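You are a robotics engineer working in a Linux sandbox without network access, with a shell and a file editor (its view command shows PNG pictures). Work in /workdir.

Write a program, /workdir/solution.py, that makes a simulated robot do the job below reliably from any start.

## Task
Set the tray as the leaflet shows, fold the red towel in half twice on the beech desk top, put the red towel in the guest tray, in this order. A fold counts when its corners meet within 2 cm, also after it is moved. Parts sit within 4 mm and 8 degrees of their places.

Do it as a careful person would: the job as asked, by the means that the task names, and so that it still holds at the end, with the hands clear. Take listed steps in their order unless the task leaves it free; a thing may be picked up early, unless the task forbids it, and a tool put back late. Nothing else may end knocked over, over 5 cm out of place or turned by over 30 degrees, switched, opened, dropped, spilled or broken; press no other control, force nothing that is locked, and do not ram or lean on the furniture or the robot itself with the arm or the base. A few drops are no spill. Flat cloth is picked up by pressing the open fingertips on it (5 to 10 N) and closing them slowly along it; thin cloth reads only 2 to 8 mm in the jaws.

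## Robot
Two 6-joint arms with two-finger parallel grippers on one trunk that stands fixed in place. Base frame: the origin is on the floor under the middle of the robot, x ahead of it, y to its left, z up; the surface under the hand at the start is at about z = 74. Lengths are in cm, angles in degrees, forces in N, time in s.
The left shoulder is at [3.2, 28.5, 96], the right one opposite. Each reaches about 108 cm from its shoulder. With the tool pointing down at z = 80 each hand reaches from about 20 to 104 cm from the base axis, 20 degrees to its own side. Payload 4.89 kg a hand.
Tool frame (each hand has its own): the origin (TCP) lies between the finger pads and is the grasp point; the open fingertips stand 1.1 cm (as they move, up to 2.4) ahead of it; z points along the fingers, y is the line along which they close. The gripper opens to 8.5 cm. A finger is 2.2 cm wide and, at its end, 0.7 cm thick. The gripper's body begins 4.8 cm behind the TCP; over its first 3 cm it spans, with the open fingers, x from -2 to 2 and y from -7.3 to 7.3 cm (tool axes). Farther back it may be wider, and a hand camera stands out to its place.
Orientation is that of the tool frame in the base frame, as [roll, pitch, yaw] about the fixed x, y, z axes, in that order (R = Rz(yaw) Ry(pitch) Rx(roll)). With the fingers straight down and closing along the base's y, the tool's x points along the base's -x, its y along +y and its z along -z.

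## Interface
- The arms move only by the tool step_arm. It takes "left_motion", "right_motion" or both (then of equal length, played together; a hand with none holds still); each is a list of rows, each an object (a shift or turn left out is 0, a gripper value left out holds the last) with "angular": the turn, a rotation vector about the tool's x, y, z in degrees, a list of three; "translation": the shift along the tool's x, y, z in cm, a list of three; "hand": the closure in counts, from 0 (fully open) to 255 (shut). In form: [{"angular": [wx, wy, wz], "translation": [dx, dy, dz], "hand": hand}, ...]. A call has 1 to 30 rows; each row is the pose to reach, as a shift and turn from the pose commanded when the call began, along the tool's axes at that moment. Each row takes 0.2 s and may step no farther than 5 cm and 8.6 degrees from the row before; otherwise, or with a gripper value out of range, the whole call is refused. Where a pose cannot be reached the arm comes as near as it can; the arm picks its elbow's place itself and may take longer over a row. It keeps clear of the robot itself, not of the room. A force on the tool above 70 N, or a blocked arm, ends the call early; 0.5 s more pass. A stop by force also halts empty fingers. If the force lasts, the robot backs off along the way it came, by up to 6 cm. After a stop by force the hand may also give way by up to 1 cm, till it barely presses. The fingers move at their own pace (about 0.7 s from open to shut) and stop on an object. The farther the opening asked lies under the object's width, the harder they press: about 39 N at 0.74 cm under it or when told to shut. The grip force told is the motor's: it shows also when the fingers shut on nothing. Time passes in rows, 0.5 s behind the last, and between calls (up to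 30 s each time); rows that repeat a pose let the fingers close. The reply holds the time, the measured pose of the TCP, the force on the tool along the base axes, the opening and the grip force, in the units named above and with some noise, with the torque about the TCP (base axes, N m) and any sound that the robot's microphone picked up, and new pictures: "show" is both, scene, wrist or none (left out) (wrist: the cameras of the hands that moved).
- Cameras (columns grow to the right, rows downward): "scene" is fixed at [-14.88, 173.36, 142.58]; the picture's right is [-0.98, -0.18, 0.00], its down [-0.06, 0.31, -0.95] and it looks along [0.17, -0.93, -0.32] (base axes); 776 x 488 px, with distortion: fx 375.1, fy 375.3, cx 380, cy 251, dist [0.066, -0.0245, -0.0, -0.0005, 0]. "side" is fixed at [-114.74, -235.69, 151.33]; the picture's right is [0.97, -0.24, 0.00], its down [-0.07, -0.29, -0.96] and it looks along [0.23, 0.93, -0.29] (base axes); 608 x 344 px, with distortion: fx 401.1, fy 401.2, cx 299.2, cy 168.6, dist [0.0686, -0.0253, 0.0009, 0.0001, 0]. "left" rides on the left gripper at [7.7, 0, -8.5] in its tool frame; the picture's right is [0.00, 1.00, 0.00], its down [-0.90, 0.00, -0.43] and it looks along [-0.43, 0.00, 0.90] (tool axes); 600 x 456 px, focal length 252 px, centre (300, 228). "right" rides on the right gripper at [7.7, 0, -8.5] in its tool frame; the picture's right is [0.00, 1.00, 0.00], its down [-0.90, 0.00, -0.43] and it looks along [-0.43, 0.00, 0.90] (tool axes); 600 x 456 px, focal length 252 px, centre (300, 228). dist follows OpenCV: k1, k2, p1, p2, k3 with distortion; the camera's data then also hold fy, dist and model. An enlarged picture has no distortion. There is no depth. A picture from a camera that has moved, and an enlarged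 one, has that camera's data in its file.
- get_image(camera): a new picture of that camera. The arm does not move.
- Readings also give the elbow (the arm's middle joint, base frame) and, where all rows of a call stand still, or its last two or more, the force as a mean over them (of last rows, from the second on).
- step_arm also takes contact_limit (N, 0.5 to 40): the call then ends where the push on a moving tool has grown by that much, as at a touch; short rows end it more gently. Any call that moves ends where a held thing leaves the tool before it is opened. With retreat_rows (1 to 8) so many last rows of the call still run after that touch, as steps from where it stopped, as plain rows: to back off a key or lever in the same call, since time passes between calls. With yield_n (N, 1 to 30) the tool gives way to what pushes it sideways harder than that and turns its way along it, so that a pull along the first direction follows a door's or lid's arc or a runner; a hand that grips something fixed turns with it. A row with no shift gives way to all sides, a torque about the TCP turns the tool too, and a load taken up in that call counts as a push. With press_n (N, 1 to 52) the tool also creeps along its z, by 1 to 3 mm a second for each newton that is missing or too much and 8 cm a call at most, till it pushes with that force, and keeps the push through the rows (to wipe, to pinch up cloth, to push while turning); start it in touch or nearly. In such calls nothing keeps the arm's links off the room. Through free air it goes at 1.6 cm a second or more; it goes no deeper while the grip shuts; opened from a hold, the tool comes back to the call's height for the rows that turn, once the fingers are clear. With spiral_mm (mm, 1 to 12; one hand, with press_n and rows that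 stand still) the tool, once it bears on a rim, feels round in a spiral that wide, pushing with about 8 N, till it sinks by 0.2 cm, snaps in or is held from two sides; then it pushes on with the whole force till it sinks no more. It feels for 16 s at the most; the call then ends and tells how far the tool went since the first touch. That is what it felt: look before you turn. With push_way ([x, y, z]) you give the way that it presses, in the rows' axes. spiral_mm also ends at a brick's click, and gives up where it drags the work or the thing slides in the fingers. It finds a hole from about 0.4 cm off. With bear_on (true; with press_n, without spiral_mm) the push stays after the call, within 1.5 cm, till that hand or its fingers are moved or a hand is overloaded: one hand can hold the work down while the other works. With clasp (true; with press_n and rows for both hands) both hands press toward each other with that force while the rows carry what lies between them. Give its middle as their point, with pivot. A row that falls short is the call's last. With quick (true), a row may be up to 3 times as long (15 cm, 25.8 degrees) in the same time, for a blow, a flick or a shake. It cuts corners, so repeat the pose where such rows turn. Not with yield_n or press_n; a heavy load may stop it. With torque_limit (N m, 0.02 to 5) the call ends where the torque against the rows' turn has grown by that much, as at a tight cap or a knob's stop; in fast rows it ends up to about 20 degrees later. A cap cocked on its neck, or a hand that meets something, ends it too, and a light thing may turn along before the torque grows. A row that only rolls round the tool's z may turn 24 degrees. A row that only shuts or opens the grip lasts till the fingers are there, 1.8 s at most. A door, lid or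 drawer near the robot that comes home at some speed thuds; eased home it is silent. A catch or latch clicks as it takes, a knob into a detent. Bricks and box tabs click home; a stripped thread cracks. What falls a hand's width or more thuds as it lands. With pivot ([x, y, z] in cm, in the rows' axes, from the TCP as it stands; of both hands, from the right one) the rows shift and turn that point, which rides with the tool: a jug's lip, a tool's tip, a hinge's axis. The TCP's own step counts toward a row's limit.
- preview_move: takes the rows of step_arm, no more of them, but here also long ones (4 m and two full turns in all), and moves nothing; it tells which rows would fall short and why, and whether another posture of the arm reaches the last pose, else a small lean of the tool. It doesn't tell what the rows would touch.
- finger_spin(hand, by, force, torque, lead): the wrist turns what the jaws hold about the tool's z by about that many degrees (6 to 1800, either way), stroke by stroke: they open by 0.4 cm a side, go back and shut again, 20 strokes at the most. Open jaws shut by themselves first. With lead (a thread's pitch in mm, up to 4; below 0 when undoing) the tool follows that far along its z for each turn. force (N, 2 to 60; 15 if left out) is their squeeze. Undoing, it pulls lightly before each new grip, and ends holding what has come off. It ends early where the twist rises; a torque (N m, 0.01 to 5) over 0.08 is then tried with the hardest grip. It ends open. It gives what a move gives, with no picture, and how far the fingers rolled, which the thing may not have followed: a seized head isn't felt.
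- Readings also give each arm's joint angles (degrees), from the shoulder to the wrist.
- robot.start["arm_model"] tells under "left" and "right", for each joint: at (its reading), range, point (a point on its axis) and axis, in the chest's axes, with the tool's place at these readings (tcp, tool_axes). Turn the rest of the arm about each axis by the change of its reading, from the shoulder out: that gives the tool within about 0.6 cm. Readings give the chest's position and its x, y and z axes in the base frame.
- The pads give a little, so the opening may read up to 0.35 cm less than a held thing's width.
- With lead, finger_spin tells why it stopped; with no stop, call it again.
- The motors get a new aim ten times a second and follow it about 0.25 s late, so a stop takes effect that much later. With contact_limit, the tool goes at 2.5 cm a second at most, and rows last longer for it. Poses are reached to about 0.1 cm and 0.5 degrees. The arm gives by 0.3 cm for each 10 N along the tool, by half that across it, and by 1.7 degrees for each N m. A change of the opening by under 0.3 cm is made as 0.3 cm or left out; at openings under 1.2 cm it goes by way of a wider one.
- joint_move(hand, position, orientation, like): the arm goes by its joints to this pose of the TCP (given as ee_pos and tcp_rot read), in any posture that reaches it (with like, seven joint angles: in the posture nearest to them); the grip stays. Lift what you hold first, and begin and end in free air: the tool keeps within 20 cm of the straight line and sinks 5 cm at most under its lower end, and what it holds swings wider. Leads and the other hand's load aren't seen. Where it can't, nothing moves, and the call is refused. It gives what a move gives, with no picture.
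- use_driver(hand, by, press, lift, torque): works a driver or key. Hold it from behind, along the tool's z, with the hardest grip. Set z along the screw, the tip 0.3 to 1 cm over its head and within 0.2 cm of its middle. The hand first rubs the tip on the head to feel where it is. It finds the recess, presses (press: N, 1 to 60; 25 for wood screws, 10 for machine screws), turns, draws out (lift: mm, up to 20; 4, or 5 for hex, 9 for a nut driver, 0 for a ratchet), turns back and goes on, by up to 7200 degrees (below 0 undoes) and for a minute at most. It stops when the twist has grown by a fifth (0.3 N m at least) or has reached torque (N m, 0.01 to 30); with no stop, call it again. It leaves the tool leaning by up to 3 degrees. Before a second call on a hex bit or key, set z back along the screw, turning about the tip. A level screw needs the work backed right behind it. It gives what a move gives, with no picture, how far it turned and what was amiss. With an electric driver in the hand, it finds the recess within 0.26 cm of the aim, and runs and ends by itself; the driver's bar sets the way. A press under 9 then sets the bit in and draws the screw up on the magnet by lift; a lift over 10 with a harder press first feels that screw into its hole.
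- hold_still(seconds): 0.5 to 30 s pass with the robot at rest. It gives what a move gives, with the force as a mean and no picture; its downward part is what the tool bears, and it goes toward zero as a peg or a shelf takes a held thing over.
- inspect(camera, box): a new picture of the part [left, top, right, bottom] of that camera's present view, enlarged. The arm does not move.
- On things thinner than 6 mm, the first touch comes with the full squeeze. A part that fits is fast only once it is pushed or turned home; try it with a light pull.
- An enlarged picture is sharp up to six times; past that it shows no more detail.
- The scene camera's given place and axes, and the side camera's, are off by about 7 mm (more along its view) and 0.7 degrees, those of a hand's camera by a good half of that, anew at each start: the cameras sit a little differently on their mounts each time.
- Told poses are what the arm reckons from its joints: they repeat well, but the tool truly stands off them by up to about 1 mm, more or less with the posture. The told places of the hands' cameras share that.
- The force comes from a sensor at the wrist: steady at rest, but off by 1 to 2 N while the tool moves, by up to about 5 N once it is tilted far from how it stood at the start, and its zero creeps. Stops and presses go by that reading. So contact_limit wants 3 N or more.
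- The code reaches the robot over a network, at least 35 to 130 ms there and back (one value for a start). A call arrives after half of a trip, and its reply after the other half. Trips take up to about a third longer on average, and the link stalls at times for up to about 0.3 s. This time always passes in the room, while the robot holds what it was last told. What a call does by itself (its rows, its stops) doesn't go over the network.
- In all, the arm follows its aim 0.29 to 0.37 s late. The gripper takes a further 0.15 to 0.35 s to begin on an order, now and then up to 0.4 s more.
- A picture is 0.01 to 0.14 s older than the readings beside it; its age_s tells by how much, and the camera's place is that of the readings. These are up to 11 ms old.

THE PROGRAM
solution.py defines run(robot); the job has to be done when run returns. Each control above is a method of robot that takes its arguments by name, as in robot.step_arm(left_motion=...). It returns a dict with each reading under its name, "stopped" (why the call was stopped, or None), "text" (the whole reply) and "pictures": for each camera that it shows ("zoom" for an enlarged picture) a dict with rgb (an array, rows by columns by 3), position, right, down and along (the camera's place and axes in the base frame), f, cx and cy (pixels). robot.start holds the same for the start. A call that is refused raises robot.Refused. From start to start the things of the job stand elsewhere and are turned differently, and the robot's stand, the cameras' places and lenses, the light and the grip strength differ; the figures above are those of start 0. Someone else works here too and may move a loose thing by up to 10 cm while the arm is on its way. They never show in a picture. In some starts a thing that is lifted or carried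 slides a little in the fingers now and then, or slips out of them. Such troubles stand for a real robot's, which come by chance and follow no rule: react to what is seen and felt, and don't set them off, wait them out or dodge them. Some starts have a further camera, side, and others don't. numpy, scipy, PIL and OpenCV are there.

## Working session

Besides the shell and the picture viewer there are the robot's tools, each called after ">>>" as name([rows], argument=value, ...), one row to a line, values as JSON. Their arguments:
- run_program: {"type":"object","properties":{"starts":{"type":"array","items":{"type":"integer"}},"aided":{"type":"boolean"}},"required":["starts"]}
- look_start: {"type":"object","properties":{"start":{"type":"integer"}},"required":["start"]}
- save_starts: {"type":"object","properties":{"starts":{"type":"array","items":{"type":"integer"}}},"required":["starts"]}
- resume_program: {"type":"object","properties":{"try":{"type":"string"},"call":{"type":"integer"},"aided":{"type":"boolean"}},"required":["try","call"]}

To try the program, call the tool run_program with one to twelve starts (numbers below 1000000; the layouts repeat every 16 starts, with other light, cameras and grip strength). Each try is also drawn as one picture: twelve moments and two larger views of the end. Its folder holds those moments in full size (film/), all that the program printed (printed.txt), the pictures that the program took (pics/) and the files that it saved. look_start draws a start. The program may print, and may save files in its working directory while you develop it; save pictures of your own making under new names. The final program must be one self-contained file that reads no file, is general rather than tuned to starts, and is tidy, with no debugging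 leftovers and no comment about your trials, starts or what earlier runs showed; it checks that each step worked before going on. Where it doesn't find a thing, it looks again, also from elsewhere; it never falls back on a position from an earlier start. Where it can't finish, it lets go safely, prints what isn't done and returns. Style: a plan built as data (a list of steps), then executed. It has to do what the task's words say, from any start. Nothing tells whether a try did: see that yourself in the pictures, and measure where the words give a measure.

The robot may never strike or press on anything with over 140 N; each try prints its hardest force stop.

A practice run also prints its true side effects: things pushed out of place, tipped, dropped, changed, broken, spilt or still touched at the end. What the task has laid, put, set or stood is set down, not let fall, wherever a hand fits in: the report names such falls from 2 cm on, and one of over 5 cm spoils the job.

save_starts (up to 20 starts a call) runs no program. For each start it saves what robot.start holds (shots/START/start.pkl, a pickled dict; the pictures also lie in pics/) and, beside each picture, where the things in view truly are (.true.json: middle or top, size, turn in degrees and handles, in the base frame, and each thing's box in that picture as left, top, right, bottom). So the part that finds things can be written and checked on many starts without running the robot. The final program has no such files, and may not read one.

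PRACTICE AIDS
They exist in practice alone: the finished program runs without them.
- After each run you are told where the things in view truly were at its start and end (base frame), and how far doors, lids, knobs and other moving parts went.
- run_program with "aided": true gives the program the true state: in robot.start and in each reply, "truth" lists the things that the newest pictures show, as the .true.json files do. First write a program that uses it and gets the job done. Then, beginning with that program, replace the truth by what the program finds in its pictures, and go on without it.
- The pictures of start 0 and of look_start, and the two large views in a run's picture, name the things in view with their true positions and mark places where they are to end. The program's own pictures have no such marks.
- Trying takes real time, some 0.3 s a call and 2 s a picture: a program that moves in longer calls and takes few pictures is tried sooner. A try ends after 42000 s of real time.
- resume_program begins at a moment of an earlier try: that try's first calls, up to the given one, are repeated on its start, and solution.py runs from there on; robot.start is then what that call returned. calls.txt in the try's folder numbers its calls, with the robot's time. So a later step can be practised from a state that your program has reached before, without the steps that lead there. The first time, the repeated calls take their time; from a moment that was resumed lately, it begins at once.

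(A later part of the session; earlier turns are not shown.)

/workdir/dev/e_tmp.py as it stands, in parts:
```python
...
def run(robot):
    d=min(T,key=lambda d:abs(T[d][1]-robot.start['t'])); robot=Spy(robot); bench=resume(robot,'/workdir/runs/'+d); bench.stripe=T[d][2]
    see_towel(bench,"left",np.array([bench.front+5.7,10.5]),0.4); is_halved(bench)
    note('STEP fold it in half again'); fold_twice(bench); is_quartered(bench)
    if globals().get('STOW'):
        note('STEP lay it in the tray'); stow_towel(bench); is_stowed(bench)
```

```bash
cd /workdir && cat src/f_cloth.py; cat build.py; cat dev/e_all.py; cat dev/debug.py | head -80
```

```text
# ---------------------------------------------------------------- seeing the towel

TOWEL_LONG, TOWEL_SHORT = 39.3, 27.5
CHECK = 4.42  # from one stripe of the towel to the next
AHEAD, LEFT = np.array([1.0, 0.0]), np.array([0.0, 1.0])
CORNERS = np.array([[-1.0, 1.0], [-1.0, -1.0], [1.0, -1.0], [1.0, 1.0]])  # the near ones first


def disc(radius):
    ticks = np.arange(-round(radius / CELL), round(radius / CELL) + 1) * CELL
    return np.hypot(*np.meshgrid(ticks, ticks)) <= radius + 0.05


def within(xy, radius):
    return np.linalg.norm(GRID - xy[:2], axis=-1) < radius


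@dataclass
class Corner:
    """A point of the silhouette that juts out, the way into the cloth from it, and its angle."""

    tip: np.ndarray
    inward: np.ndarray
    angle: float


@dataclass
class Box:
    """The rectangle that the silhouette fills best."""

    centre: np.ndarray
    axes: np.ndarray  # the directions of its sides: away from the robot, and to the left
    size: np.ndarray

    @property
    def skew(self):
        return bearing(self.axes[0])

    def corner(self, signs, inset=0.0):
        return self.centre + (np.asarray(signs) * (self.size / 2 - inset)) @ self.axes


class Cloth:
    """The towel's silhouette and check pattern on the work area, as one view shows them."""

    def __init__(self, bench, view, height=0.3):
        grid = plane(WORK_X, WORK_Y, bench.desk + height)
        pixels, rings = view.project(grid), bench.rings()
        crockery = (GRID[..., 0] > rings[0] - 4.5) & (GRID[..., 1] < rings[1] + 11.0)
        self.view, self.seen = view, view.sees(grid)
        red = ndimage.binary_opening(self.seen & ~crockery & (sample(view.colour("towel"), pixels) > 0.5), disc(0.4))
        bright = sample(view.tone[..., 0], pixels)
        pale = (sample(view.colour("pale"), pixels) > 0.5) & (bright > np.sum(bright[red]) / max(red.sum(), 1) - 0.5)
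        cloth = red | pale & self.seen & ndimage.binary_dilation(red, disc(1.0)) & (GRID[..., 0] > bench.front)
        patches, _ = ndimage.label(ndimage.binary_fill_holes(ndimage.binary_closing(cloth, disc(0.75))))
        self.mask = patches == 1 + np.argmax(np.bincount(patches.ravel(), minlength=2)[1:])
        self.points = GRID[self.mask]
        self.share = len(self.points) * CELL ** 2 / (TOWEL_LONG * TOWEL_SHORT)
        self.pattern = sample(view.chroma()[..., 0], pixels)

    def is_whole(self):
        return self.share > 0.08 and self.seen[ndimage.binary_dilation(self.mask, iterations=2)].all()

    def corner_at(self, tip, radius=5.0):
        near = self.mask & within(tip, radius)
        return Corner(tip, unit(GRID[near].mean(axis=0) - tip), 360.0 * near.sum() / disc(radius).sum())

    def corners(self, radius=3.5):
        kernel = disc(radius).astype(np.float32)
        cover = cv2.filter2D(self.mask.astype(np.float32), -1, kernel / kernel.sum())
        cover[~self.mask] = 1.0
        tips = (cover == ndimage.minimum_filter(cover, size=int(6.0 / CELL))) & (cover < 0.42)
        return [self.corner_at(tip) for tip in GRID[tips]]

    def weave(self, xy, radius):
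        """The direction of the uppermost stripes around a point, up to a quarter turn, and how evenly they run (0 to 1)."""
        slope = ndimage.sobel(self.pattern, 0) + 1j * ndimage.sobel(self.pattern, 1)
        slope = slope[ndimage.binary_erosion(self.mask, iterations=2) & within(xy, radius)]
        power = np.abs(slope) ** 2 + 1e-6
        mean = np.sum(slope ** 4 / power) / (power.sum() + 1e-6)
        return np.angle(mean, deg=True) / 4, abs(mean)

    def span(self, along, aside, low, high):
        """Where the cloth begins and ends along a direction, over a band of places across it."""
        position, offset = self.points @ along, self.points @ aside
        lines = [position[np.abs(offset - middle) < 0.3] for middle in np.arange(low, high, 0.25)]
        ends = [(line.min(), line.max()) for line in lines if len(line)]
        if not ends:
            raise Trouble("the towel is out of shape")
        return np.median(ends, axis=0)

    @cached_property
    def box(self):
        angle, _ = self.weave(self.points.mean(axis=0), 25.0)
        axes = np.array([heading(angle), heading(angle + 90.0)])
        spans = np.array([self.span(along, aside, *np.percentile(self.points @ aside, (10, 90)))
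                          for along, aside in (axes, axes[::-1])])
        return Box(spans.mean(axis=1) @ axes, axes, spans[:, 1] - spans[:, 0])

    def beside(self, axis, side, low=1.0, high=4.0):
        """Where the cloth begins and ends along one axis of its box, in a band inside one of the box's edges."""
        along, aside = self.box.axes[axis], side * self.box.axes[1 - axis]
        edge = self.box.centre @ aside + self.box.size[1 - axis] / 2
        return self.span(along, aside, edge - high, edge - low)

    def near_corners(self):
        """The left and the right end of the edge that is nearest to the robot."""
        tips = [self.points[np.argmax(self.points @ (-1.0, SIDE[hand]))] for hand in HANDS]
        away, corners = -across(unit(tips[0] - tips[1])), []
        for hand, tip in zip(HANDS, tips):
            outward = SIDE[hand] * across(away)
            near = self.span(away, outward, tip @ outward - 3.0, tip @ outward - 0.5)[0]
            corners.append(near * away + self.span(outward, away, near + 0.5, near + 3.0)[1] * outward)
        return corners

    def box_corner(self, signs):
        """A corner of the spread towel as it ought to lie, judged from the edges beside it."""
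        edges = np.array([self.beside(axis, signs[1 - axis], 3.5, 7.0)[int(signs[axis] > 0)] for axis in (0, 1)])
        return Corner(edges @ self.box.axes, -unit(signs @ self.box.axes), 90.0)

    def beyond(self, corner):
        """How far the silhouette reaches out beyond such a corner."""
        return np.max((corner.tip - self.points) @ corner.inward)

    def stripe_near(self, position, along, region):
        """Where the stripe nearest to this position along a direction runs, judged from a region of the cloth."""
        region = region & ndimage.binary_erosion(self.mask & self.seen, iterations=2)
        if region.sum() * CELL ** 2 < 10.0:
            raise Trouble("the towel's stripes are not to be seen")
        phase = 2 * np.pi * (GRID[region] @ along - position) / CHECK
        waves = np.column_stack([wave(order * phase) for order in (1, 2, 0) for wave in (np.cos, np.sin)])
        return position + CHECK * bearing(-np.linalg.lstsq(waves, self.pattern[region], rcond=None)[0]) / 360.0

    def stripes_along(self, start, end):
        """How plainly unbroken stripes run beside this line, as they do beside an edge that lies uppermost."""
        along = unit(end - start)
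        inward = across(along) * np.sign((self.points.mean(axis=0) - start) @ across(along))
        way, depth = (GRID - start) @ along, (GRID - start) @ inward
        band = ndimage.binary_erosion(self.mask, iterations=2) & (way > 2.0) & (way < gap(start, end) - 9.0) & (np.abs(depth - 3.5) < 3.5)
        if band.sum() * CELL ** 2 < 60.0:
            return 0.0
        values = (self.pattern[band] - self.pattern[band].mean()) / self.pattern[band].std()
        return max(abs(np.mean(values * np.exp(2j * np.pi * (depth + slope * way)[band] / period)))
                   for period in np.arange(3.6, 4.9, 0.2) for slope in np.linspace(-0.08, 0.08, 9))

    def neatness(self, corner):
        return self.weave(corner.tip + 3.5 * corner.inward, 3.5)[1]

    def free_edge(self):
        """The left and the right corner of a long edge that lies uppermost across the desk, or None."""
        choices = []
        for first, second in itertools.permutations(self.corners(), 2):
            length = gap(first.tip, second.tip)
            if 32.0 < length < 42.0 and abs(first.tip[1] - second.tip[1]) > 0.6 * length and self.neatness(first) > 0.38:
                stripes = self.stripes_along(first.tip, second.tip)
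                score = stripes + 0.5 * (self.neatness(first) + self.neatness(second)) - 0.015 * abs(length - TOWEL_LONG)
                score += 0.15 * (self.share > 0.75 and first.tip[0] > self.box.centre[0])
                if stripes > 0.27:
                    choices.append((score - 0.004 * max(second.angle - 100.0, 0.0), first, second))
        if choices:
            return sorted(max(choices, key=lambda choice: choice[0])[1:], key=lambda corner: -corner.tip[1])
"""usage: build.py [experiment file]: joins src/*.py (plus dev/debug.py and the experiment) into solution.py; without one, the dev hooks are stripped"""
import sys,glob,re
code=''.join(open(f).read() for f in sorted(glob.glob('/workdir/src/*.py')))
open('/workdir/dev/lib.py','w').write(code)
if len(sys.argv)>1:
    code+='\n\n'+open('/workdir/dev/debug.py').read()+'\n\n'+open('/workdir/dev/common.py').read()+'\n\n'+open(sys.argv[1]).read()
else:
    code=re.sub(r'(?m)^ *(note|snapshot|dump)\(.*\)\n','',code).replace(', show="wrist" )',')')
    assert not re.search(r'\b(note|snapshot|dump|variant)\(',code)
compile(code,'solution.py','exec')
open('/workdir/solution.py','w').write(code)
SETBACKS=6
_run=run
_spread=spread_towel
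class Enough(Exception): pass
def spread_once(bench):
    bench.nspread=getattr(bench,'nspread',0)+1
    if bench.nspread>5: raise Enough()
    _spread(bench)
PLAN=[Step(s.name,spread_once,s.holds) if s.action is _spread else s for s in PLAN]
def scene_zoom(bench,xyz,half=22.0):
    try:
        p=Spy.me.start['pictures']['scene']; A=np.array([p['right'],p['down'],p['along']]); l=A@(np.array(xyz)-p['position'])
        c=np.array([p['cx'],p['cy']])+p['f']*l[:2]/l[2]; h=np.array([1.4,1.0])*half*p['f']/l[2]
        bench.robot.inspect(camera='scene',box=[int(x) for x in (*(c-h),*(c+h))])
    except Exception as e: note('zoom',repr(e))
_carry=carry
def carry(bench,paths,**k):
    _carry(bench,paths,**k)
    if False:
        p=bench.arms.pose('right'); scene_zoom(bench,(p[0],p[1],(p[2]+bench.desk)/2),max(16.0,(p[2]-bench.desk)/2+8))
_turn=turn_over
def turn_over(bench):
    bench.nturn=getattr(bench,'nturn',0)+1
    if bench.nturn>10: raise Enough()
    _turn(bench)
def run(robot):
    try: _run(Spy(robot))
    except Enough: print('stopped instead of spreading again')
def variant(n,k=0):
    v=(int(abs(Spy.me.start['left_ee_pos'][0]*100+Spy.me.start['right_ee_pos'][1]*100))//(7**k))%n
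    note('   variant',k,v); return v
import time, pickle, os, sys
def truth(r):
    t=r.get('truth') or []
    if isinstance(t,dict): t=t.get('things',t)
    return {(x['name']+('_top' if 'top' in x else '')):x for x in t}
class Spy:
    """Logs every call to log.txt and keeps every reply that has pictures."""
    def __init__(s,robot):
        s.robot=robot; s.start=robot.start; s.Refused=robot.Refused; s.n=0; s.t0=time.time(); s.f=open('log.txt','a'); s.truth=truth(robot.start)
        Spy.me=s
    def note(s,*a):
        print(*a,file=s.f,flush=True)
    def __getattr__(s,name):
        def call(**k):
            if name=='step_arm' and 'show' not in k and getattr(s,'watch',True):
                f=sys._getframe(1); names=[]
                while f: names.append(f.f_code.co_name); f=f.f_back
                if {'fold_once','fold_twice','stow_towel'}&set(names) and {'carry','unclamp','clamp'}&set(names) and 'grip_moving' not in names: k['show']='wrist'
            r=getattr(s.robot,name)(**k); s.n+=1
            line='#%d %.0fs %s'%(s.n,time.time()-s.t0,name)
            if 't' in r: line+=' t=%.1f'%r['t']
            for h in HANDS:
                if h+'_motion' in k and h+'_ee_pos' in r:
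                    line+=' | %s%d %s %s F%s o%.2f g%.0f'%(h[0],len(k[h+'_motion']),r[h+'_ee_pos'],r[h+'_tcp_rot'],r[h+'_force'],r[h+'_opening'],r[h+'_grasp_force'])
            line+=' '+' '.join('%s=%s'%(a,b) for a,b in k.items() if 'motion' not in a)
            if r.get('stopped'): line+=' STOP '+r['stopped'][:70]
            extra=[l for l in r['text'].split('\n') if not l.startswith(('t:','left_','right_','chest','left joints','right joints','stopped')) and ' times; ' not in l and l.strip()]
            if extra: line+=' TEXT '+' / '.join(extra)[:300]
            s.note(line)
            if r.get('pictures'):
                pickle.dump(r,open('reply_%03d.pkl'%s.n,'wb'))
                T=truth(r); s.truth.update(T)
                t=T.get('red towel')
                if t and (t['own_corners']!=getattr(s,'was',None)):
                    s.was=t['own_corners']; s.note('      towel',t['own_corners'],t['lies_open'],t['top_z'])
            return r
        return call
def note(*a): Spy.me.note(*a)
```

```bash
cd /workdir && ls runs/075_start209 && head -c 1500 runs/075_start209/calls.txt; echo; cat dev/q13.py; cat dev/q4.py
```

```text
calls.txt
film
film.png
pics
printed.txt
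solution.py
1 2.4 s step_arm
2 6.6 s step_arm
3 9.3 s step_arm
4 10.5 s step_arm
5 12.1 s step_arm
6 15.0 s step_arm
7 19.8 s step_arm
8 22.3 s step_arm
9 24.7 s step_arm
10 28.2 s step_arm
11 32.8 s step_arm
12 36.4 s step_arm
13 43.5 s step_arm
14 44.8 s step_arm
15 47.4 s step_arm
16 49.6 s step_arm
17 50.9 s step_arm
18 53.7 s step_arm
19 55.6 s step_arm
20 58.2 s step_arm
21 60.0 s step_arm
22 61.5 s step_arm
23 63.7 s step_arm
24 64.9 s step_arm
25 67.5 s step_arm
26 69.3 s step_arm
27 70.6 s step_arm
28 73.0 s step_arm
29 74.9 s step_arm
30 77.4 s step_arm
31 79.3 s step_arm
32 81.3 s step_arm
33 82.7 s step_arm
34 85.6 s step_arm
35 87.4 s step_arm
36 91.1 s step_arm
37 93.3 s step_arm
38 94.8 s step_arm
39 98.2 s step_arm
40 100.0 s step_arm
41 102.6 s step_arm
42 104.5 s step_arm
43 105.9 s step_arm
44 108.7 s step_arm
45 110.3 s step_arm
46 113.8 s step_arm
47 115.5 s step_arm
48 116.9 s step_arm
49 119.3 s step_arm
50 121.7 s step_arm
51 123.0 s step_arm
52 125.4 s step_arm
53 127.3 s step_arm
54 128.9 s step_arm
55 131.5 s step_arm
56 134.4 s step_arm
57 136.0 s step_arm
58 143.4 s step_arm
59 144.7 s step_arm
60 150.3 s step_arm
61 155.8 s step_arm
62 158.7 s step_arm
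63 162.7 s step_arm
64 164.3 s step_arm
65 167.9 s step_arm
66 169.2 s step_arm
67 172.8 s step_arm
68 175.2 s step_arm
69 177.7 s step_arm
70 182.3 s step_arm
71 184.0 s step_arm
72 185.8 s step_arm
73 189.3 s step_arm
74 193.0 s step_arm
75 194.6 s step_arm
76 196.1 s step_arm
77 204.1 s step_arm
78 205.4 s 
"""q13.py RUN..: chamfers of the near corners in the flat, the jutted and the halved view (last attempt of each try)"""
import sys,glob,json,os,re,ast,types,cv2,numpy as np
sys.path.insert(0,'/workdir/dev')
import lib; from lib import *
lib.note=lambda *a:None
def view(f,cam):
    c=json.load(open(f[:-4]+'.json')); c['rgb']=cv2.imread(f)[...,::-1]; return View(c,cam,8.5)
for R in sys.argv[1:]:
  for d in sorted(glob.glob('/workdir/runs/%s_*'%R)):
    s=int(d.split('start')[-1]); cam=Camera(); fs=sorted(glob.glob(d+'/pics/*_left.png'))
    view(fs[1],cam).learn_tint(74.0)
    b=types.SimpleNamespace(desk=74.0,front=62.3 if s%16 in (6,15) else 57.3,rings=lambda:np.array([92.,-60.]))
    tops=[f for f in fs[2:] if 119<json.load(open(f[:-4]+'.json'))['position'][2]<122][-3:]
    out=[]
    for f,h in zip(tops,(0.2,0.2,0.4)):
        try:
            c=Cloth(b,view(f,cam),h); out.append('%.2f: '%c.share+' '.join('%+.2f'%c.beyond(c.box_corner(k)) for k in CORNERS[:2]))
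        except Exception as e: out.append('-')
    end=''
    if os.path.exists(d+'/log.txt'): end=re.findall(r' all (\S+)',open(d+'/log.txt').read())[-1]
    print(d[-12:],' | '.join(out),end)
"""q4.py RUN..: corner heights before fold 1, after fold 2 and at the end"""
import re,ast,glob,sys,numpy as np,pickle
for R in sys.argv[1:]:
  for f in sorted(glob.glob('/workdir/runs/%s*/log.txt'%R)):
    L=open(f).read().split('\n'); last=None; idx=None; step=''; out=f.split('/')[-2]; nturn=0
    K=('Rb','Rt','Lt','Lb')
    def done():
        if not idx: return ''
        C=np.array([last[idx[k]] for k in K]); d=np.linalg.norm(C[:,None]-C[None],axis=-1).max(); d2=np.linalg.norm((C[:,None]-C[None])[...,:2],axis=-1).max()
        if step=='fold it in half again' and d<7: return ' | F2 %.1f xy %.1f x %.1f z '%(d,d2,C[0,0]-front)+' '.join('%+.1f'%(c-74.1) for c in C[:,2])
        if step.startswith('lay it') and d<7 and C[0,1]<-15: return ' | END %.1f xy %.1f z '%(d,d2)+' '.join('%.1f'%(c-74.6) for c in C[:,2])
        return ''
    front=57.3 if pickle.load(open(f[:-7]+'state.pkl','rb'))['front']<60 else 62.3
    for l in L:
        m=re.search(r'TRUTH (\[\[.*\]\])',l) or re.search(r'^ +towel (\[\[.*\]\])',l)
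        if m: last=np.array(ast.literal_eval(m.group(1)))
        if l.startswith('SETBACK'): out+=done(); step=''
        if 'flat? share' in l: nturn+=1
        if l.startswith('STEP'):
            out+=done()
            step=l[5:].strip()
            if step=='fold it in half':
                c=last.mean(0); idx={('R' if last[j,1]<c[1] else 'L')+('b' if last[j,0]>c[0] else 't'):j for j in range(4)}
                if len(idx)<4: idx=None
                else: out+='\n    z0 '+' '.join('%s %.1f'%(k,last[idx[k],2]-74.1) for k in K)
            elif step.startswith('s'): idx=None
    out+=done()
    print(out.replace('\n   ','',1))
```

```bash
cd /workdir && for d in runs/059_* runs/060_* runs/063_* runs/065_*; do [ -f $d/log.txt ] && echo $d $(grep -E "clamped|STEP (fold|lay)" $d/log.txt | sed -e 's/STEP fold it in half again/F2/; s/STEP fold it in half/F1/; s/STEP lay it in the tray/ST/; s/clamped//' | tr -d ' ' | tr '\n' ' '); done; for r in 063 065; do python dev/q4.py $r; done
```

```text
runs/059_start124 [0.2,0.2] F1 [0.15,0.2] F2 [0.24] ST [0.44]
runs/059_start125 [0.2,0.2] F1 [0.2,0.2] [0.2,0.17] [0.17,0.23] F1 [0.2,0.2] F2 [0.23]
runs/059_start126 [0.16,0.19] F1 [0.19,0.16] F2 [0.26] ST [0.38]
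runs/059_start127 [0.15,0.2] F1 [0.2,0.2] F2 [0.25] ST [0.4] [0.15,0.15] F1 [0.2,0.2]
runs/059_start128 [0.15,0.15] F1 [0.15,0.15] F2 [0.24] ST [0.41] [0.15,0.2] F1 [0.2,0.15] F2 [0.24] ST [0.41]
runs/059_start129 [0.16,0.16] F1 [0.19,0.19] F2 [0.24] ST [0.41]
runs/059_start130 [0.19,0.19] F1 [0.19,0.19] F2 [0.29] ST [0.45] [0.19,0.19] F1 [0.19,0.19] F2 [0.24] ST [0.45]
runs/059_start131 [0.21,0.25] [0.21,0.21] F1 [0.15,0.21] F2 [0.29] ST [0.44]
runs/059_start132 [0.21,0.21] F1 [0.15,0.21] F2 [0.24] ST [0.45]
runs/059_start133 [0.16,0.16] F1 [0.2,0.16] F2 [0.23] ST [0.39]
runs/059_start134 [0.19,0.19] F1 [0.19,0.19] F2 [0.29] ST [0.38]
runs/059_start135 [0.16,0.2] F1 [0.16,0.2] F2 [0.32] ST [0.4]
runs/060_start136 [0.21,0.21] F1 [0.21,0.21] F2 [0.27] ST [0.44]
runs/060_start137 [0.21,0.21] [0.17,0.21] F1 [0.21,0.21] F2 [0.23] [0.23,0.21] F1 [0.21,0.17] F2 [0.23] ST [0.48]
runs/060_start138 [0.16,0.19] F1 [0.19,0.16] F2 [0.27] ST [0.43]
runs/060_start139 [0.16,0.2] F1 [0.2,0.16] F2 [0.24] ST [0.32] ST [0.32] [0.16,0.2] F1 [0.16,0.16]
runs/060_start140 [0.2,0.16] F1 [0.2,0.2] F2 [0.23] ST [0.43] [0.16,0.2] F1 [0.16,0.16] F2 [0.35] ST [0.43]
runs/060_start141 [0.17,0.21] F1 [0.21,0.17] [0.28,0.21] F1 [0.17,0.21] F2 [0.17] [0.17,0.38] F1 [0.17,0.17] [0.17,0.38] F1 [0.17,0.17]
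runs/060_start142 [0.2,0.2] F1 [0.2,0.2] F2 [0.29] ST [0.48]
runs/060_start143 [0.19,0.16] F1 [0.16,0.19] F2 [0.24] [0.19,0.19] F1 [0.16,0.19] F2 [0.24] [0.19,0.19] F1 [0.16,0.16] F2 [0.32] ST [0.48]
runs/060_start144 [0.25,0.19] F1 [0.19,0.19] F2 [0.28] ST [0.47] [0.15,0.15] F1 [0.19,0.19] F2 [0.28] ST [0.43]
runs/060_start145 [0.21,0.21] F1 [0.21,0.21] F2 [0.28] ST [0.45]
runs/060_start146 [0.15,0.2] F1 [0.15,0.15] F2 [0.24] ST [0.4] [0.15,0.15] F1 [0.15,0.2] F2 [0.29] ST [0.4] [0.15,0.2] F1 [0.15,0.2] F2 [0.29] ST [0.4]
runs/060_start147 [0.2,0.2] F1 [0.2,0.2] F2 [0.24] ST [0.48] [0.16,0.2] F1 [0.2,0.16] F2 [0.24] ST [0.44]
runs/063_start172 [0.2,0.2] F1 [0.15,0.15] F2 [0.24] ST [0.44]
runs/063_start173 [0.15,0.15] F1 [0.15,0.15] F2 [0.24] ST [0.41]
runs/063_start174 [0.21,0.32] F1 [0.21,0.21] F2 [0.28] ST [0.38]
runs/063_start175 [0.15,0.2] F1 [0.15,0.2] F2 [0.24] ST [0.52]
runs/063_start176 [0.2,0.15] F1 [0.2,0.15] F2 [0.24] ST [0.4]
runs/063_start177 [0.2,0.2] F1 [0.2,0.2] F2 [0.23] ST [0.39]
runs/063_start178 [0.19,0.19] F1 [0.15,0.19] F2 [0.23] ST [0.46]
runs/063_start179 [0.16,0.19] F1 [0.16,0.16] F2 [0.26] F2 [0.26] [0.19,0.19] F1 [0.16,0.19] F2 [0.26] ST [0.38]
runs/063_start180 [0.21,0.21] F1 [0.17,0.21] F2 [0.23] ST [0.44]
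runs/063_start181 [0.16,0.29] [0.16,0.16] [0.2,0.16] F1 [0.16,0.2] F2 [0.23] ST [0.52]
runs/063_start182 [0.18,0.18] [0.18,0.18] [0.18,0.18] F1 [0.18,0.18] F2 [0.3] ST [0.44]
runs/063_start183 [0.16,0.21] F1 [0.16,0.16] F2 [0.23] ST [0.39]
runs/065_start189 [0.16,0.2] F1 [0.16,0.16] F2 [0.24] ST [0.4]
runs/065_start191 [0.14,0.22] F1 [0.14,0.14] F2 [0.25] ST [0.4]
runs/065_start192 [0.19,0.19] F1 [0.19,0.16] F2 [0.24] ST [0.41]
runs/065_start193 [0.21,0.21] F1 [0.21,0.21] F2 [0.29] ST [0.39]
runs/065_start194 [0.16,0.2] F1 [0.16,0.2] F2 [0.24] ST [0.4]
runs/065_start195 [0.15,0.18] F1 [0.41,0.18] F2 [0.22] ST [0.44]
runs/065_start196 [0.16,0.2] [0.2,0.2] [0.2,0.2] [0.2,0.16] F1 [0.2,0.2] F2 [0.29] ST [0.55]
runs/065_start199 [0.17,0.84] F1 [0.21,0.21] F2 [0.24] ST [0.45]
runs/065_start200 [0.2,0.2] [0.2,0.2] [0.2,0.2] [0.2,0.2] F1 [0.2,0.2] F2 [0.28] ST [0.44]
runs/065_start201 [0.16,0.2] [0.2,0.2] F1 [0.2,0.16] F2 [0.29] ST [0.4]
runs/065_start202 [0.17,0.17] F1 [0.17,0.17] F2 [0.23] ST [0.4]
runs/065_start204 [0.19,0.19] F1 [0.19,0.19] F2 [0.24] ST [0.72]
063_start172 z0 Rb 0.7 Rt 1.2 Lt 0.8 Lb 1.3 | F2 3.5 xy 1.2 x -1.2 z -1.6 +0.3 +0.5 +1.8 | END 1.4 xy 0.5 z 0.2 0.3 0.5 1.6
063_start173 z0 Rb 0.0 Rt 0.0 Lt 0.0 Lb 0.0 | F2 1.0 xy 0.9 x -1.9 z -0.3 -0.1 +0.0 +0.4 | END 1.0 xy 0.9 z 0.0 0.2 0.4 0.5
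063_start174 z0 Rb 0.0 Rt 0.4 Lt 0.7 Lb 0.1 | F2 1.0 xy 0.9 x -2.3 z -0.3 +0.4 +0.3 +0.6 | END 0.7 xy 0.7 z 0.4 0.4 0.4 0.6
063_start175 z0 Rb 0.0 Rt 0.0 Lt 0.3 Lb 0.2 | F2 1.7 xy 0.8 x -2.0 z -0.6 -0.3 +0.9 +1.0 | END 1.2 xy 1.0 z 0.0 0.3 0.6 0.8
063_start176 z0 Rb 0.1 Rt 0.1 Lt 0.0 Lb 0.0 | F2 1.0 xy 0.7 x -1.5 z -0.1 +0.1 +0.1 +0.7 | END 1.1 xy 0.9 z 0.0 0.5 0.5 0.7
063_start177 z0 Rb 0.4 Rt 0.1 Lt 0.0 Lb 0.0 | F2 1.2 xy 0.5 x -2.0 z -0.6 -0.2 +0.4 +0.5 | END 1.0 xy 0.9 z 0.0 0.2 0.3 0.4
063_start178 z0 Rb 0.2 Rt 0.2 Lt 0.2 Lb 0.4 | F2 1.6 xy 0.7 x -1.8 z -0.3 +0.0 +0.1 +1.1 | END 1.1 xy 0.8 z 0.0 0.2 0.4 0.7
063_start179 z0 Rb 1.2 Rt 0.0 Lt 0.0 Lb 0.0
    z0 Rb 0.0 Rt 0.0 Lt 0.0 Lb 0.0 | F2 1.3 xy 1.0 x -2.6 z -1.1 -0.8 -0.4 -0.3 | END 1.1 xy 1.1 z 0.1 0.3 0.5 0.5
063_start180 z0 Rb 0.1 Rt 0.0 Lt 0.5 Lb 0.3 | F2 1.5 xy 0.9 x -2.3 z -0.9 -0.5 -0.4 +0.4 | END 1.2 xy 1.0 z 0.0 0.1 0.2 0.7
063_start181 z0 Rb 0.4 Rt 1.1 Lt 0.0 Lb 0.5 | F2 2.4 xy 1.2 x -1.9 z -0.9 +0.5 +1.1 +1.4 | END 1.8 xy 1.2 z 0.0 1.3 1.4 1.7
063_start182 z0 Rb 0.0 Rt 0.9 Lt 0.0 Lb 0.0 | F2 1.8 xy 1.0 x -2.4 z -0.9 +0.3 +0.7 +0.8 | END 1.0 xy 0.9 z 0.0 0.3 0.5 0.5
063_start183 z0 Rb 0.1 Rt 0.9 Lt 0.0 Lb 0.0 | F2 1.4 xy 0.9 x -2.2 z -0.9 +0.3 +0.3 +0.4 | END 0.7 xy 0.6 z 0.0 0.3 0.3 0.5
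065_start189 z0 Rb 0.2 Rt 0.0 Lt 0.0 Lb 0.1 | F2 1.4 xy 0.9 x -1.8 z -0.3 +0.1 +0.3 +0.8 | END 0.9 xy 0.7 z 0.0 0.2 0.4 0.7
065_start191 z0 Rb 0.2 Rt 1.2 Lt 0.7 Lb 0.0 | F2 1.3 xy 0.7 x -2.3 z -0.6 +0.1 +0.3 +0.5 | END 0.6 xy 0.4 z 0.0 0.2 0.4 0.6
065_start192 z0 Rb 0.1 Rt 0.4 Lt 0.0 Lb 0.0 | F2 1.5 xy 0.6 x -1.9 z -0.6 +0.0 +0.2 +0.8 | END 1.0 xy 0.8 z 0.0 0.3 0.5 0.6
065_start193 z0 Rb 0.0 Rt 0.2 Lt 0.0 Lb 0.0 | F2 0.8 xy 0.4 x -1.4 z +0.0 +0.3 +0.5 +0.7 | END 1.1 xy 1.0 z 0.0 0.2 0.4 0.5
065_start194 z0 Rb 0.2 Rt 0.6 Lt 0.1 Lb 0.4 | F2 1.6 xy 0.9 x -1.8 z -0.4 +0.0 +0.0 +0.9 | END 1.3 xy 0.6 z 0.0 0.2 0.3 1.2
065_start195 z0 Rb 0.2 Rt 0.0 Lt 0.0 Lb 0.1 | F2 2.1 xy 1.6 x -1.9 z -1.0 -0.1 +0.1 +0.3 | END 1.4 xy 1.3 z 0.0 0.2 0.3 0.6
065_start196 z0 Rb 1.1 Rt 0.0 Lt 0.0 Lb 0.0 | F2 2.2 xy 2.1 x -2.2 z -1.2 -0.4 -0.2 -0.3 | END 2.1 xy 2.1 z 0.0 0.2 0.4 0.0
065_start199 z0 Rb 0.6 Rt 0.0 Lt 0.0 Lb 0.0 | F2 2.2 xy 1.0 x -1.6 z -1.5 +0.0 +0.2 +0.5 | END 1.1 xy 1.0 z 0.5 0.9 1.0 1.1
065_start200 z0 Rb 1.0 Rt 0.5 Lt 0.0 Lb 0.2 | F2 1.3 xy 0.5 x -1.9 z -0.8 -0.1 +0.3 +0.5 | END 0.9 xy 0.6 z 0.0 0.2 0.6 0.8
065_start201 z0 Rb 0.0 Rt 0.0 Lt 0.0 Lb 0.0 | F2 0.8 xy 0.6 x -1.9 z -0.1 +0.1 +0.3 +0.6 | END 1.0 xy 0.9 z 0.0 0.2 0.3 0.4
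065_start202 z0 Rb 0.0 Rt 0.3 Lt 0.0 Lb 0.4 | F2 1.6 xy 0.6 x -1.8 z -0.6 +0.0 +0.1 +0.9 | END 0.7 xy 0.4 z 0.0 0.3 0.4 0.6
065_start204 z0 Rb 0.0 Rt 0.0 Lt 0.4 Lb 0.0 | F2 1.2 xy 1.0 x -2.6 z -1.7 -0.7 -0.7 -0.8 | END 3.9 xy 3.7 z 0.0 0.9 1.3 1.3
```

```bash
cd /workdir && cat dev/prep.py; cat dev/common.py; sed -n 80,140p dev/debug.py; cat dev/last.sh; ls runs/075_start209/pics runs/075_start213/pics | tr '\n' ' '; cat dev/tops.py; python dev/q13.py 075 062
```

```text
"""prep.py 'python code' : builds a harness that resumes just before the look after fold 1 of the tries below; the code may redefine things"""
import re,sys,subprocess
T={}
for d in ('065_start196','065_start195','065_start194','065_start189','065_start204','065_start192'):
    L=open('/workdir/runs/%s/log.txt'%d).read().split('\n')
    i=[k for k,l in enumerate(L) if l.startswith('STEP fold it in half again')][0]
    calls=[l for l in L[:i] if l.startswith('#') and 'step_arm' in l]
    n,t=re.match(r'#(\d+) \S+ step_arm t=(\S+)',calls[-2]).groups()
    stripe=float([re.search(r'stripe (\S+)',l).group(1) for l in L[:i] if ' stripe ' in l][-1])
    T[d]=(int(n),float(t),stripe)
print({k:v[0] for k,v in T.items()})
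open('/workdir/dev/e_tmp.py','w').write('T=%r\n'%T+sys.argv[1]+'''
def run(robot):
    d=min(T,key=lambda d:abs(T[d][1]-robot.start['t'])); robot=Spy(robot); bench=resume(robot,'/workdir/runs/'+d); bench.stripe=T[d][2]
    see_towel(bench,"left",np.array([bench.front+5.7,10.5]),0.4); is_halved(bench)
    note('STEP fold it in half again'); fold_twice(bench); is_quartered(bench)
    if globals().get('STOW'):
        note('STEP lay it in the tray'); stow_towel(bench); is_stowed(bench)
''')
subprocess.run(['python','/workdir/build.py','/workdir/dev/e_tmp.py'])
def dump(bench):
    pickle.dump(dict(desk=bench.desk,places={s.name:p for s,p in bench.places.items()},cams={h:(c.mount,c.tint) for h,c in bench.cameras.items()},wood=bench.wood,front=bench.front),open('state.pkl','wb'))
def resume(robot,d):
    bench=Bench.__new__(Bench); st=pickle.load(open(d+'/state.pkl','rb'))
    if 'arm_model' not in robot.start:
        s0=pickle.load(open('/workdir/shots/0/start.pkl','rb')); robot.start=dict(s0,**robot.start)
    bench.__init__(robot); bench.desk=st['desk']; bench.wood=st['wood']
    bench.front=st.get('front',57.3)
    for h,(m,t) in st['cams'].items(): bench.cameras[h].mount=m; bench.cameras[h].tint=t
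    bench.places={s:st['places'][s.name] for s in PARTS+RINGS}; bench.seated=list(PARTS); dump(bench)
    return bench
def corners(): return np.array(Spy.me.truth['red towel']['own_corners'])
def snapshot(bench,hand,cloth):
    if cloth.share<0.02: return
    v=cloth.view; px=v.project(np.column_stack([cloth.points,np.full(len(cloth.points),bench.desk)])); lo,hi=px.min(0)-20,px.max(0)+20
    c=(lo+hi)/2; h=max((hi-lo)[0]/2,(hi-lo)[1]/2*600/456); h=np.array([h,h*456/600]); c=np.clip(c,h,v.size-h)
    try: bench.robot.inspect(camera=hand,box=[int(x) for x in (*(c-h),*(c+h))])
    except Exception as e: note('zoom',e)
    if 'red towel' in Spy.me.truth:
        C=corners(); d=np.linalg.norm(C[:,None]-C[None],axis=-1); note('   TRUTH',str(C.tolist()).replace(' ',''),'sides %.1f %.1f / %.1f %.1f diag %.1f %.1f all %.2f'%(d[0,1],d[2,3],d[0,3],d[1,2],d[0,2],d[1,3],d.max()))
#!/bin/bash
for d in $(ls -d /workdir/runs/0* | tail -${1:-1}); do echo "== $d"; grep -E "scooped|clamped|TRUTH|folded|\| l14.*\| r14|SETBACK" $d/log.txt | tail -n +3 | sed -E 's/^#.*\| l14 \[[^]]*\] \[[^]]*\] (F[^|]*)\|.*/   arc \1/; s/TRUTH (\S+) .* all/\1 all/' | cut -c1-130; done
runs/075_start209/pics: 000_left.json 000_left.png 000_right.json 000_right.png 000_scene.json 000_scene.png 000_side.json 000_side.png 001_left.json 001_left.png 001_right.json 001_right.png 008_right.json 008_right.png 009_right.json 009_right.png 011_right.json 011_right.png 013_left.json 013_left.png 015_left.json 015_left.png 018_right.json 018_right.png 021_right.json 021_right.png 025_right.json 025_right.png 026_right.json 026_right.png 030_right.json 030_right.png 032_right.json 032_right.png 034_right.json 034_right.png 038_right.json 038_right.png 040_right.json 040_right.png 045_right.json 045_right.png 046_right.json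 046_right.png 049_right.json 049_right.png 053_right.json 053_right.png 055_right.json 055_right.png 059_right.json 059_right.png 060_right.json 060_right.png 063_right.json 063_right.png 067_right.json 067_right.png 068_right.json 068_right.png 073_right.json 073_right.png 074_left.json 074_left.png 074_right.json 074_right.png 075_left.json 075_left.png 084_right.json 084_right.png 085_right.json 085_right.png 098_left.json 098_left.png 098_right.json 098_right.png 099_left.json 099_left.png 108_right.json 108_right.png 109_right.json 109_right.png 122_left.json 122_left.png 122_right.json 122_right.png 123_left.json 123_left.png 123_right.json 123_right.png 136_left.json 136_left.png 136_right.json 136_right.png 140_left.json 140_left.png 140_right.json 140_right.png 142_left.json 142_left.png 142_right.json 142_right.png 162_left.json 162_left.png 162_right.json 162_right.png 167_left.json 167_left.png 167_right.json 167_right.png 168_left.json 168_left.png 168_right.json 168_right.png 188_left.json 188_left.png 188_right.json 188_right.png 189_left.json 189_left.png 190_left.json 190_left.png 190_right.json 190_right.png 195_left.json 195_left.png 195_right.json 195_right.png 208_left.json 208_left.png 208_right.json 208_right.png 210_left.json 210_left.png 210_right.json 210_right.png 214_left.json 214_left.png 214_right.json 214_right.png 223_left.json 223_left.png 235_left.json 235_left.png 235_right.json 235_right.png 249_left.json 249_left.png 249_right.json 249_right.png  runs/075_start213/pics: 000_left.json 000_left.png 000_right.json 000_right.png 000_scene.json 000_scene.png 000_side.json 000_side.png 001_left.json 001_left.png 001_right.json 001_right.png 008_right.json 008_right.png 009_right.json 009_right.png 011_right.json 011_right.png 014_left.json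 014_left.png 015_left.json 015_left.png 018_right.json 018_right.png 021_right.json 021_right.png 025_right.json 025_right.png 026_right.json 026_right.png 030_right.json 030_right.png 032_right.json 032_right.png 034_right.json 034_right.png 037_right.json 037_right.png 038_right.json 038_right.png 039_right.json 039_right.png 041_right.json 041_right.png 043_right.json 043_right.png 047_right.json 047_right.png 049_right.json 049_right.png 054_right.json 054_right.png 055_right.json 055_right.png 058_right.json 058_right.png 062_right.json 062_right.png 063_right.json 063_right.png 067_right.json 067_right.png 068_right.json 068_right.png 071_right.json 071_right.png 075_right.json 075_right.png 076_right.json 076_right.png 080_right.json 080_right.png 081_left.json 081_left.png 081_right.json 081_right.png 082_left.json 082_left.png 090_right.json 090_right.png 092_right.json 092_right.png 104_left.json 104_left.png 104_right.json 104_right.png 106_left.json 106_left.png 106_right.json 106_right.png 119_left.json 119_left.png 119_right.json 119_right.png 120_left.json 120_left.png 120_right.json 120_right.png 133_left.json 133_left.png 133_right.json 133_right.png 135_left.json 135_left.png 143_right.json 143_right.png 144_right.json 144_right.png 156_left.json 156_left.png 156_right.json 156_right.png 157_left.json 157_left.png 157_right.json 157_right.png 170_left.json 170_left.png 170_right.json 170_right.png 171_left.json 171_left.png 171_right.json 171_right.png 183_left.json 183_left.png 183_right.json 183_right.png 184_left.json 184_left.png 191_right.json 191_right.png 192_right.json 192_right.png 203_left.json 203_left.png 203_right.json 203_right.png 204_left.json 204_left.png 204_right.json 204_right.png 217_left.json 217_left.png 217_right.json 217_right.png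 221_left.json 221_left.png 221_right.json 221_right.png 222_left.json 222_left.png 222_right.json 222_right.png 242_left.json 242_left.png 242_right.json 242_right.png 246_left.json 246_left.png 246_right.json 246_right.png 247_left.json 247_left.png 248_left.json 248_left.png 248_right.json 248_right.png 254_left.json 254_left.png 254_right.json 254_right.png 266_left.json 266_left.png 266_right.json 266_right.png 268_left.json 268_left.png 268_right.json 268_right.png 272_left.json 272_left.png 272_right.json 272_right.png 281_left.json 281_left.png 292_left.json 292_left.png 292_right.json 292_right.png 306_left.json 306_left.png 306_right.json 306_right.png """tops.py n RUN_start..: the last n pictures from above the towel, rectified"""
import cv2,glob,json,numpy as np,os,sys
n=int(sys.argv[1]); rows=[]
for d in sys.argv[2:]:
    ims=[]
    for f in sorted(glob.glob('/workdir/runs/%s/pics/*.png'%d)):
        if 'scene' in f or 'side' in f or 'zoom' in f: continue
        c=json.load(open(f[:-4]+'.json')); p=np.array(c['position'])
        if not 118<p[2]<122.5 or int(os.path.basename(f)[:3])<70: continue
        im=cv2.imread(f); A=np.array([c['right'],c['down'],c['along']])
        x0=50; y0=p[1]
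        X,Y=np.meshgrid(x0+np.arange(260)*0.16,y0+25+np.arange(320)*-0.16,indexing='ij'); X=X[::-1]
        l=(np.stack([X,Y,X*0+74.2],-1)-p)@A.T; u=c['cx']+c['f']*l[...,0]/l[...,2]; v=c['cy']+c['f']*l[...,1]/l[...,2]
        o=cv2.remap(im,u.astype('f4'),v.astype('f4'),cv2.INTER_CUBIC)
        o=np.clip(o*(110/max(o.mean(),1)),0,255).astype('u1')
        red=(o[...,2].astype(int)>1.9*o[...,1]).mean()
        if red>0.03: cv2.putText(o,d[-3:]+' '+os.path.basename(f)[:-4],(3,14),0,0.45,(0,255,255),1); ims.append(o)
    ims=ims[-n:]
    while len(ims)%5: ims.insert(0,ims[0]*0)
    rows+=[np.hstack(ims[i:i+5]) for i in range(0,len(ims),5)]
cv2.imwrite('/workdir/view/a.png',np.vstack(rows))
075_start205 0.97: -0.53 -0.00 | 0.96: -0.89 -0.18 | 0.48: -0.32 -0.34 
075_start206 0.98: -0.04 +0.02 | 0.95: -0.17 +0.01 | 0.50: -0.87 -0.18 
075_start207 1.01: -0.35 -0.04 | 0.98: -0.09 -0.09 | 0.50: -0.26 -0.00 
075_start208 0.98: -0.36 -0.34 | 0.97: -0.89 -0.35 | 0.49: -0.18 -0.35 
075_start209 1.00: +0.00 -0.18 | 0.98: -0.35 -0.89 | 0.50: -0.35 -0.71 
075_start210 0.99: -0.19 -0.35 | 0.95: -0.53 -0.54 | 0.49: -0.15 -0.20 
075_start211 1.01: -0.22 +0.12 | 0.98: -0.71 +0.00 | 0.51: -0.18 +0.01 
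075_start212 0.98: -0.35 -0.34 | 0.94: +0.37 -0.17 | 0.48: -0.25 -0.53 
075_start213 1.00: -0.56 -0.12 | 0.98: -0.88 -0.44 | 0.50: -0.54 +0.01 
075_start214 0.99: -0.19 -0.34 | 0.97: -0.71 -0.52 | 0.49: -0.25 -0.00 
075_start215 1.02: -0.18 -0.18 | 0.99: -0.25 -0.34 | 0.51: -0.01 -0.18 
075_start216 1.02: -0.54 -0.15 | 1.01: -0.53 -0.18 | 0.50: -0.44 -0.35 
062_start160 1.04: -0.32 -0.18 | 1.01: -0.53 -0.10 | 0.52: -0.53 -0.16 
062_start161 1.04: -0.13 -0.40 | 1.02: -0.17 -0.34 | 0.52: -0.15 -0.36 
062_start162 0.98: +0.00 -0.18 | 0.97: -0.53 -0.44 | 0.48: -0.34 -0.35 
062_start163 1.03: -0.37 -0.14 | 1.01: -1.06 -0.53 | 0.51: -0.53 +0.00 
062_start164 1.00: +0.18 -0.16 | 0.99: -0.17 -0.35 | 0.50: -0.17 -0.18 
062_start165 1.05: -0.00 -0.18 | 1.03: -0.01 -0.18 | 0.52: -0.35 -0.36 
062_start166 0.99: -0.35 -0.26 | 0.98: -0.71 -0.34 | 0.49: -0.34 -0.01 
062_start167 1.00: -0.53 -0.11 | 0.97: -0.70 +0.17 | 0.49: -0.53 +0.00 
062_start168 1.02: -0.66 -0.02 | 1.01: +0.00 -0.53 | 0.51: -0.00 -0.18 
062_start169 1.01: +0.16 -0.17 | 1.01: -0.35 -0.46 | 0.50: -0.37 -0.35 
062_start170 1.01: -0.28 -0.35 | 0.98: -0.71 -0.44 | 0.50: -0.35 -0.35 
062_start171 1.01: -0.09 -0.01 | 0.98: -0.00 -0.00 | 0.50: -0.36 -0.18 
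```

```bash
cd /workdir && cat src/c_vision.py | sed -n 1,130p; grep -n "def calibrate" -A45 src/c_vision.py
```

```text
# ---------------------------------------------------------------- pictures

CELL = 0.25
WORK_X = np.arange(50.0, 112.0, CELL)
WORK_Y = np.arange(-66.0, 66.0, CELL)


def plane(xs, ys, z):
    """A level grid of points: its rows run along x, its columns along y."""
    x, y = np.meshgrid(xs, ys, indexing="ij")
    return np.stack([x, y, np.full_like(x, z)], axis=-1)


GRID = plane(WORK_X, WORK_Y, 0.0)[..., :2]


def sample(image, pixels):
    pixels = np.asarray(pixels, np.float32)
    return cv2.remap(image, pixels[..., 0], pixels[..., 1], cv2.INTER_LINEAR, borderMode=cv2.BORDER_REPLICATE)


def ramp(value, low, high):
    return np.clip((value - low) / (high - low), 0.0, 1.0)


class Camera:
    """What is known of a hand camera: its error on the mount, and the desk's tint as it sees it."""

    def __init__(self):
        self.mount = np.zeros(6)
        self.tint = None


class View:
    """One picture of a hand camera."""

    def __init__(self, picture, camera, opening):
        self.camera, self.opening = camera, opening
        self.told_eye = np.array(picture["position"], float)
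        told = np.array([picture["right"], picture["down"], picture["along"]], float).T
        self.told_axes = Rotation.from_matrix(told).as_matrix()
        self.focal = float(picture["f"])
        self.centre = np.array([picture["cx"], picture["cy"]], float) - 0.5
        self.tone = np.log(cv2.GaussianBlur(picture["rgb"].astype(np.float32), (0, 0), 0.8) + 6.0)
        self.size = np.array(self.tone.shape[1::-1])

    @property
    def eye(self):
        return self.told_eye + self.told_axes @ self.camera.mount[:3]

    @property
    def axes(self):
        return self.told_axes @ Rotation.from_rotvec(self.camera.mount[3:], degrees=True).as_matrix()

    def project(self, points):
        local = (points - self.eye) @ self.axes
        return self.centre + self.focal * local[..., :2] / np.maximum(local[..., 2:], 0.1)

    def sees(self, points):
        """Whether these points lie in the picture and clear of the hand's own fingers."""
        pixels, slit = self.project(points), self.opening / 2
        aside, down = np.moveaxis((pixels - self.centre) / self.focal, -1, 0)
        depth = np.minimum((points - self.eye) @ self.axes[:, 2], 15.0)
        between = (np.abs(aside) * depth < slit - 0.15) & (down < 0.62)
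        beside = (np.abs(aside) > 0.15 * slit + 0.1) & (down < 0.3)
        inside = np.all((pixels > 1) & (pixels < self.size - 2), axis=-1) & (depth > 1.0)
        return inside & ((down < 0.1) | between | beside)

    def chroma(self):
        return np.stack([self.tone[..., 0] - self.tone[..., 1], self.tone[..., 2] - self.tone[..., 1]], axis=-1)

    def learn_tint(self, desk):
        grid = plane(np.arange(62.0, 92.0), np.arange(-25.0, 45.0), desk)
        self.camera.tint = np.median(sample(self.chroma(), self.project(grid))[self.sees(grid)], axis=0)

    def colour(self, name):
        """How much each pixel looks like a material, from 0 to 1, whatever the shadows."""
        red, blue = np.moveaxis(self.chroma() - self.camera.tint, -1, 0)
        if name == "clay":
            return ramp(red, 0.08, 0.22)
        if name == "grey":
            return ramp(blue - red, 0.15, 0.42)
        if name == "light grey":
            return self.colour("grey") * ramp(self.tone[..., 1] - np.percentile(self.tone[..., 1], 75), -1.1, -0.6)
        if name == "gold":
            return ramp(-blue, -0.2, 0.4)
        if name == "wood":
            return (1 - ramp(np.abs(blue - red), 0.15, 0.25)) * (1 - ramp(red + 0.65 * blue, 0.08, 0.16))
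        pale = ramp(blue + 0.25 * red, 0.06, 0.16)
        return pale if name == "pale" else pale * ramp(red + 0.65 * blue, 0.05, 0.15)


# ---------------------------------------------------------------- round things

@dataclass(frozen=True)
class Round:
    """A turned shape.  Heights count from its foot."""

    name: str
    colour: str
    face: tuple          # inner radius, outer radius and height of its face as seen from above
    edges: tuple         # radius and height of each sharp circle
    height: float
    profile: tuple = ()  # radius and height of the circles that make its silhouette
    width: float = 0.0   # where the jaws take it
    tips: float = 0.0    # height of the fingertips there
    belt: float = 0.0    # height at which the jaws take it, at its full width, once it has tipped over
    rests: tuple = ()    # the tilts at which it can then lie


CUP = Round("clay cup", "clay", (0.0, 2.9, 7.2), ((2.89, 7.2), (2.5, 7.14)), 7.2,
            ((2.0, 0.0), (2.8, 1.95), (2.89, 7.2)), 5.8, 4.0, 4.0, (89.0, 180.0))
STRAINER = Round("tea strainer", "grey", (0.0, 2.9, 4.9), ((2.93, 4.8), (2.18, 4.7)), 4.9,
                 ((2.0, 0.05), (2.93, 4.1), (2.93, 4.8)), 5.8, 4.15, 4.4, (77.0, 180.0))
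LID = Round("clay lid", "clay", (0.0, 2.9, 1.1), ((2.89, 1.13), (1.0, 2.84)), 3.0,
            ((2.87, 0.83), (2.89, 1.13)), 2.0, 1.45, 1.0, (138.0, 180.0))
POT = Round("sugar pot", "grey", (0.0, 2.2, 3.8), ((1.93, 4.25),), 5.6,
            ((1.63, 0.0), (2.18, 1.35), (2.22, 3.0), (1.93, 4.25), (0.4, 5.57)), 4.4, 1.9, 2.4, (90.0,))
BIG_RING = Round("large ring", "gold", (2.17, 2.97, 0.75), ((2.97, 0.77), (2.17, 0.5)), 0.8)
SMALL_RING = Round("small ring", "gold", (1.75, 2.48, 0.75), ((2.48, 0.77), (1.75, 0.5)), 0.8)
PARTS = (CUP, STRAINER, LID, POT)
RINGS = (BIG_RING, SMALL_RING)
TRAY_FLOOR = 0.5
LEVEL = np.eye(5)[:2]


def spot(shape, views, foot, near=None, within=3.0, taken=()):
    """Where the shape's face stands out best from its surroundings, and how well (0 to 1)."""
290:def calibrate(views, places):
291-    """Adjust the cameras' mounts and the places of the shapes till all views agree."""
292-    cameras = list(dict.fromkeys(view.camera for view in views))
293-    shapes = list(places)
294-    for reach in (1.2, 0.3):
295-        sightings = []
296-        for view, shape in itertools.product(views, shapes):
297-            state, share = measure(shape, view, upright(places[shape]), reach)
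298-            if share > 0.4:
299-                sightings.append((view, shape, trace(shape, view, state)[0]))
300-        start = np.array([places[shape][:2] for shape in shapes])
301-
302-        def errors(values):
303-            mounts, shifts = values[:6 * len(cameras)].reshape(-1, 6), values[6 * len(cameras):].reshape(-1, 2)
304-            for camera, mount in zip(cameras, mounts):
305-                camera.mount = mount.copy()
306-            for shape, xy in zip(shapes, start + shifts):
307-                places[shape] = np.append(xy, places[shape][2])
308-            fits = [misfit(view, traced, upright(places[shape])) for view, shape, traced in sightings]
309-            return np.concatenate(fits + [(mounts * [3.0, 3.0, 1.2, 3.0, 3.0, 3.0]).ravel(), 0.1 * shifts.ravel()])
310-
311-        values = np.concatenate([camera.mount for camera in cameras] + [0.0 * start.ravel()])
312-        errors(optimize.least_squares(errors, values, loss="soft_l1", f_scale=0.7).x)
```

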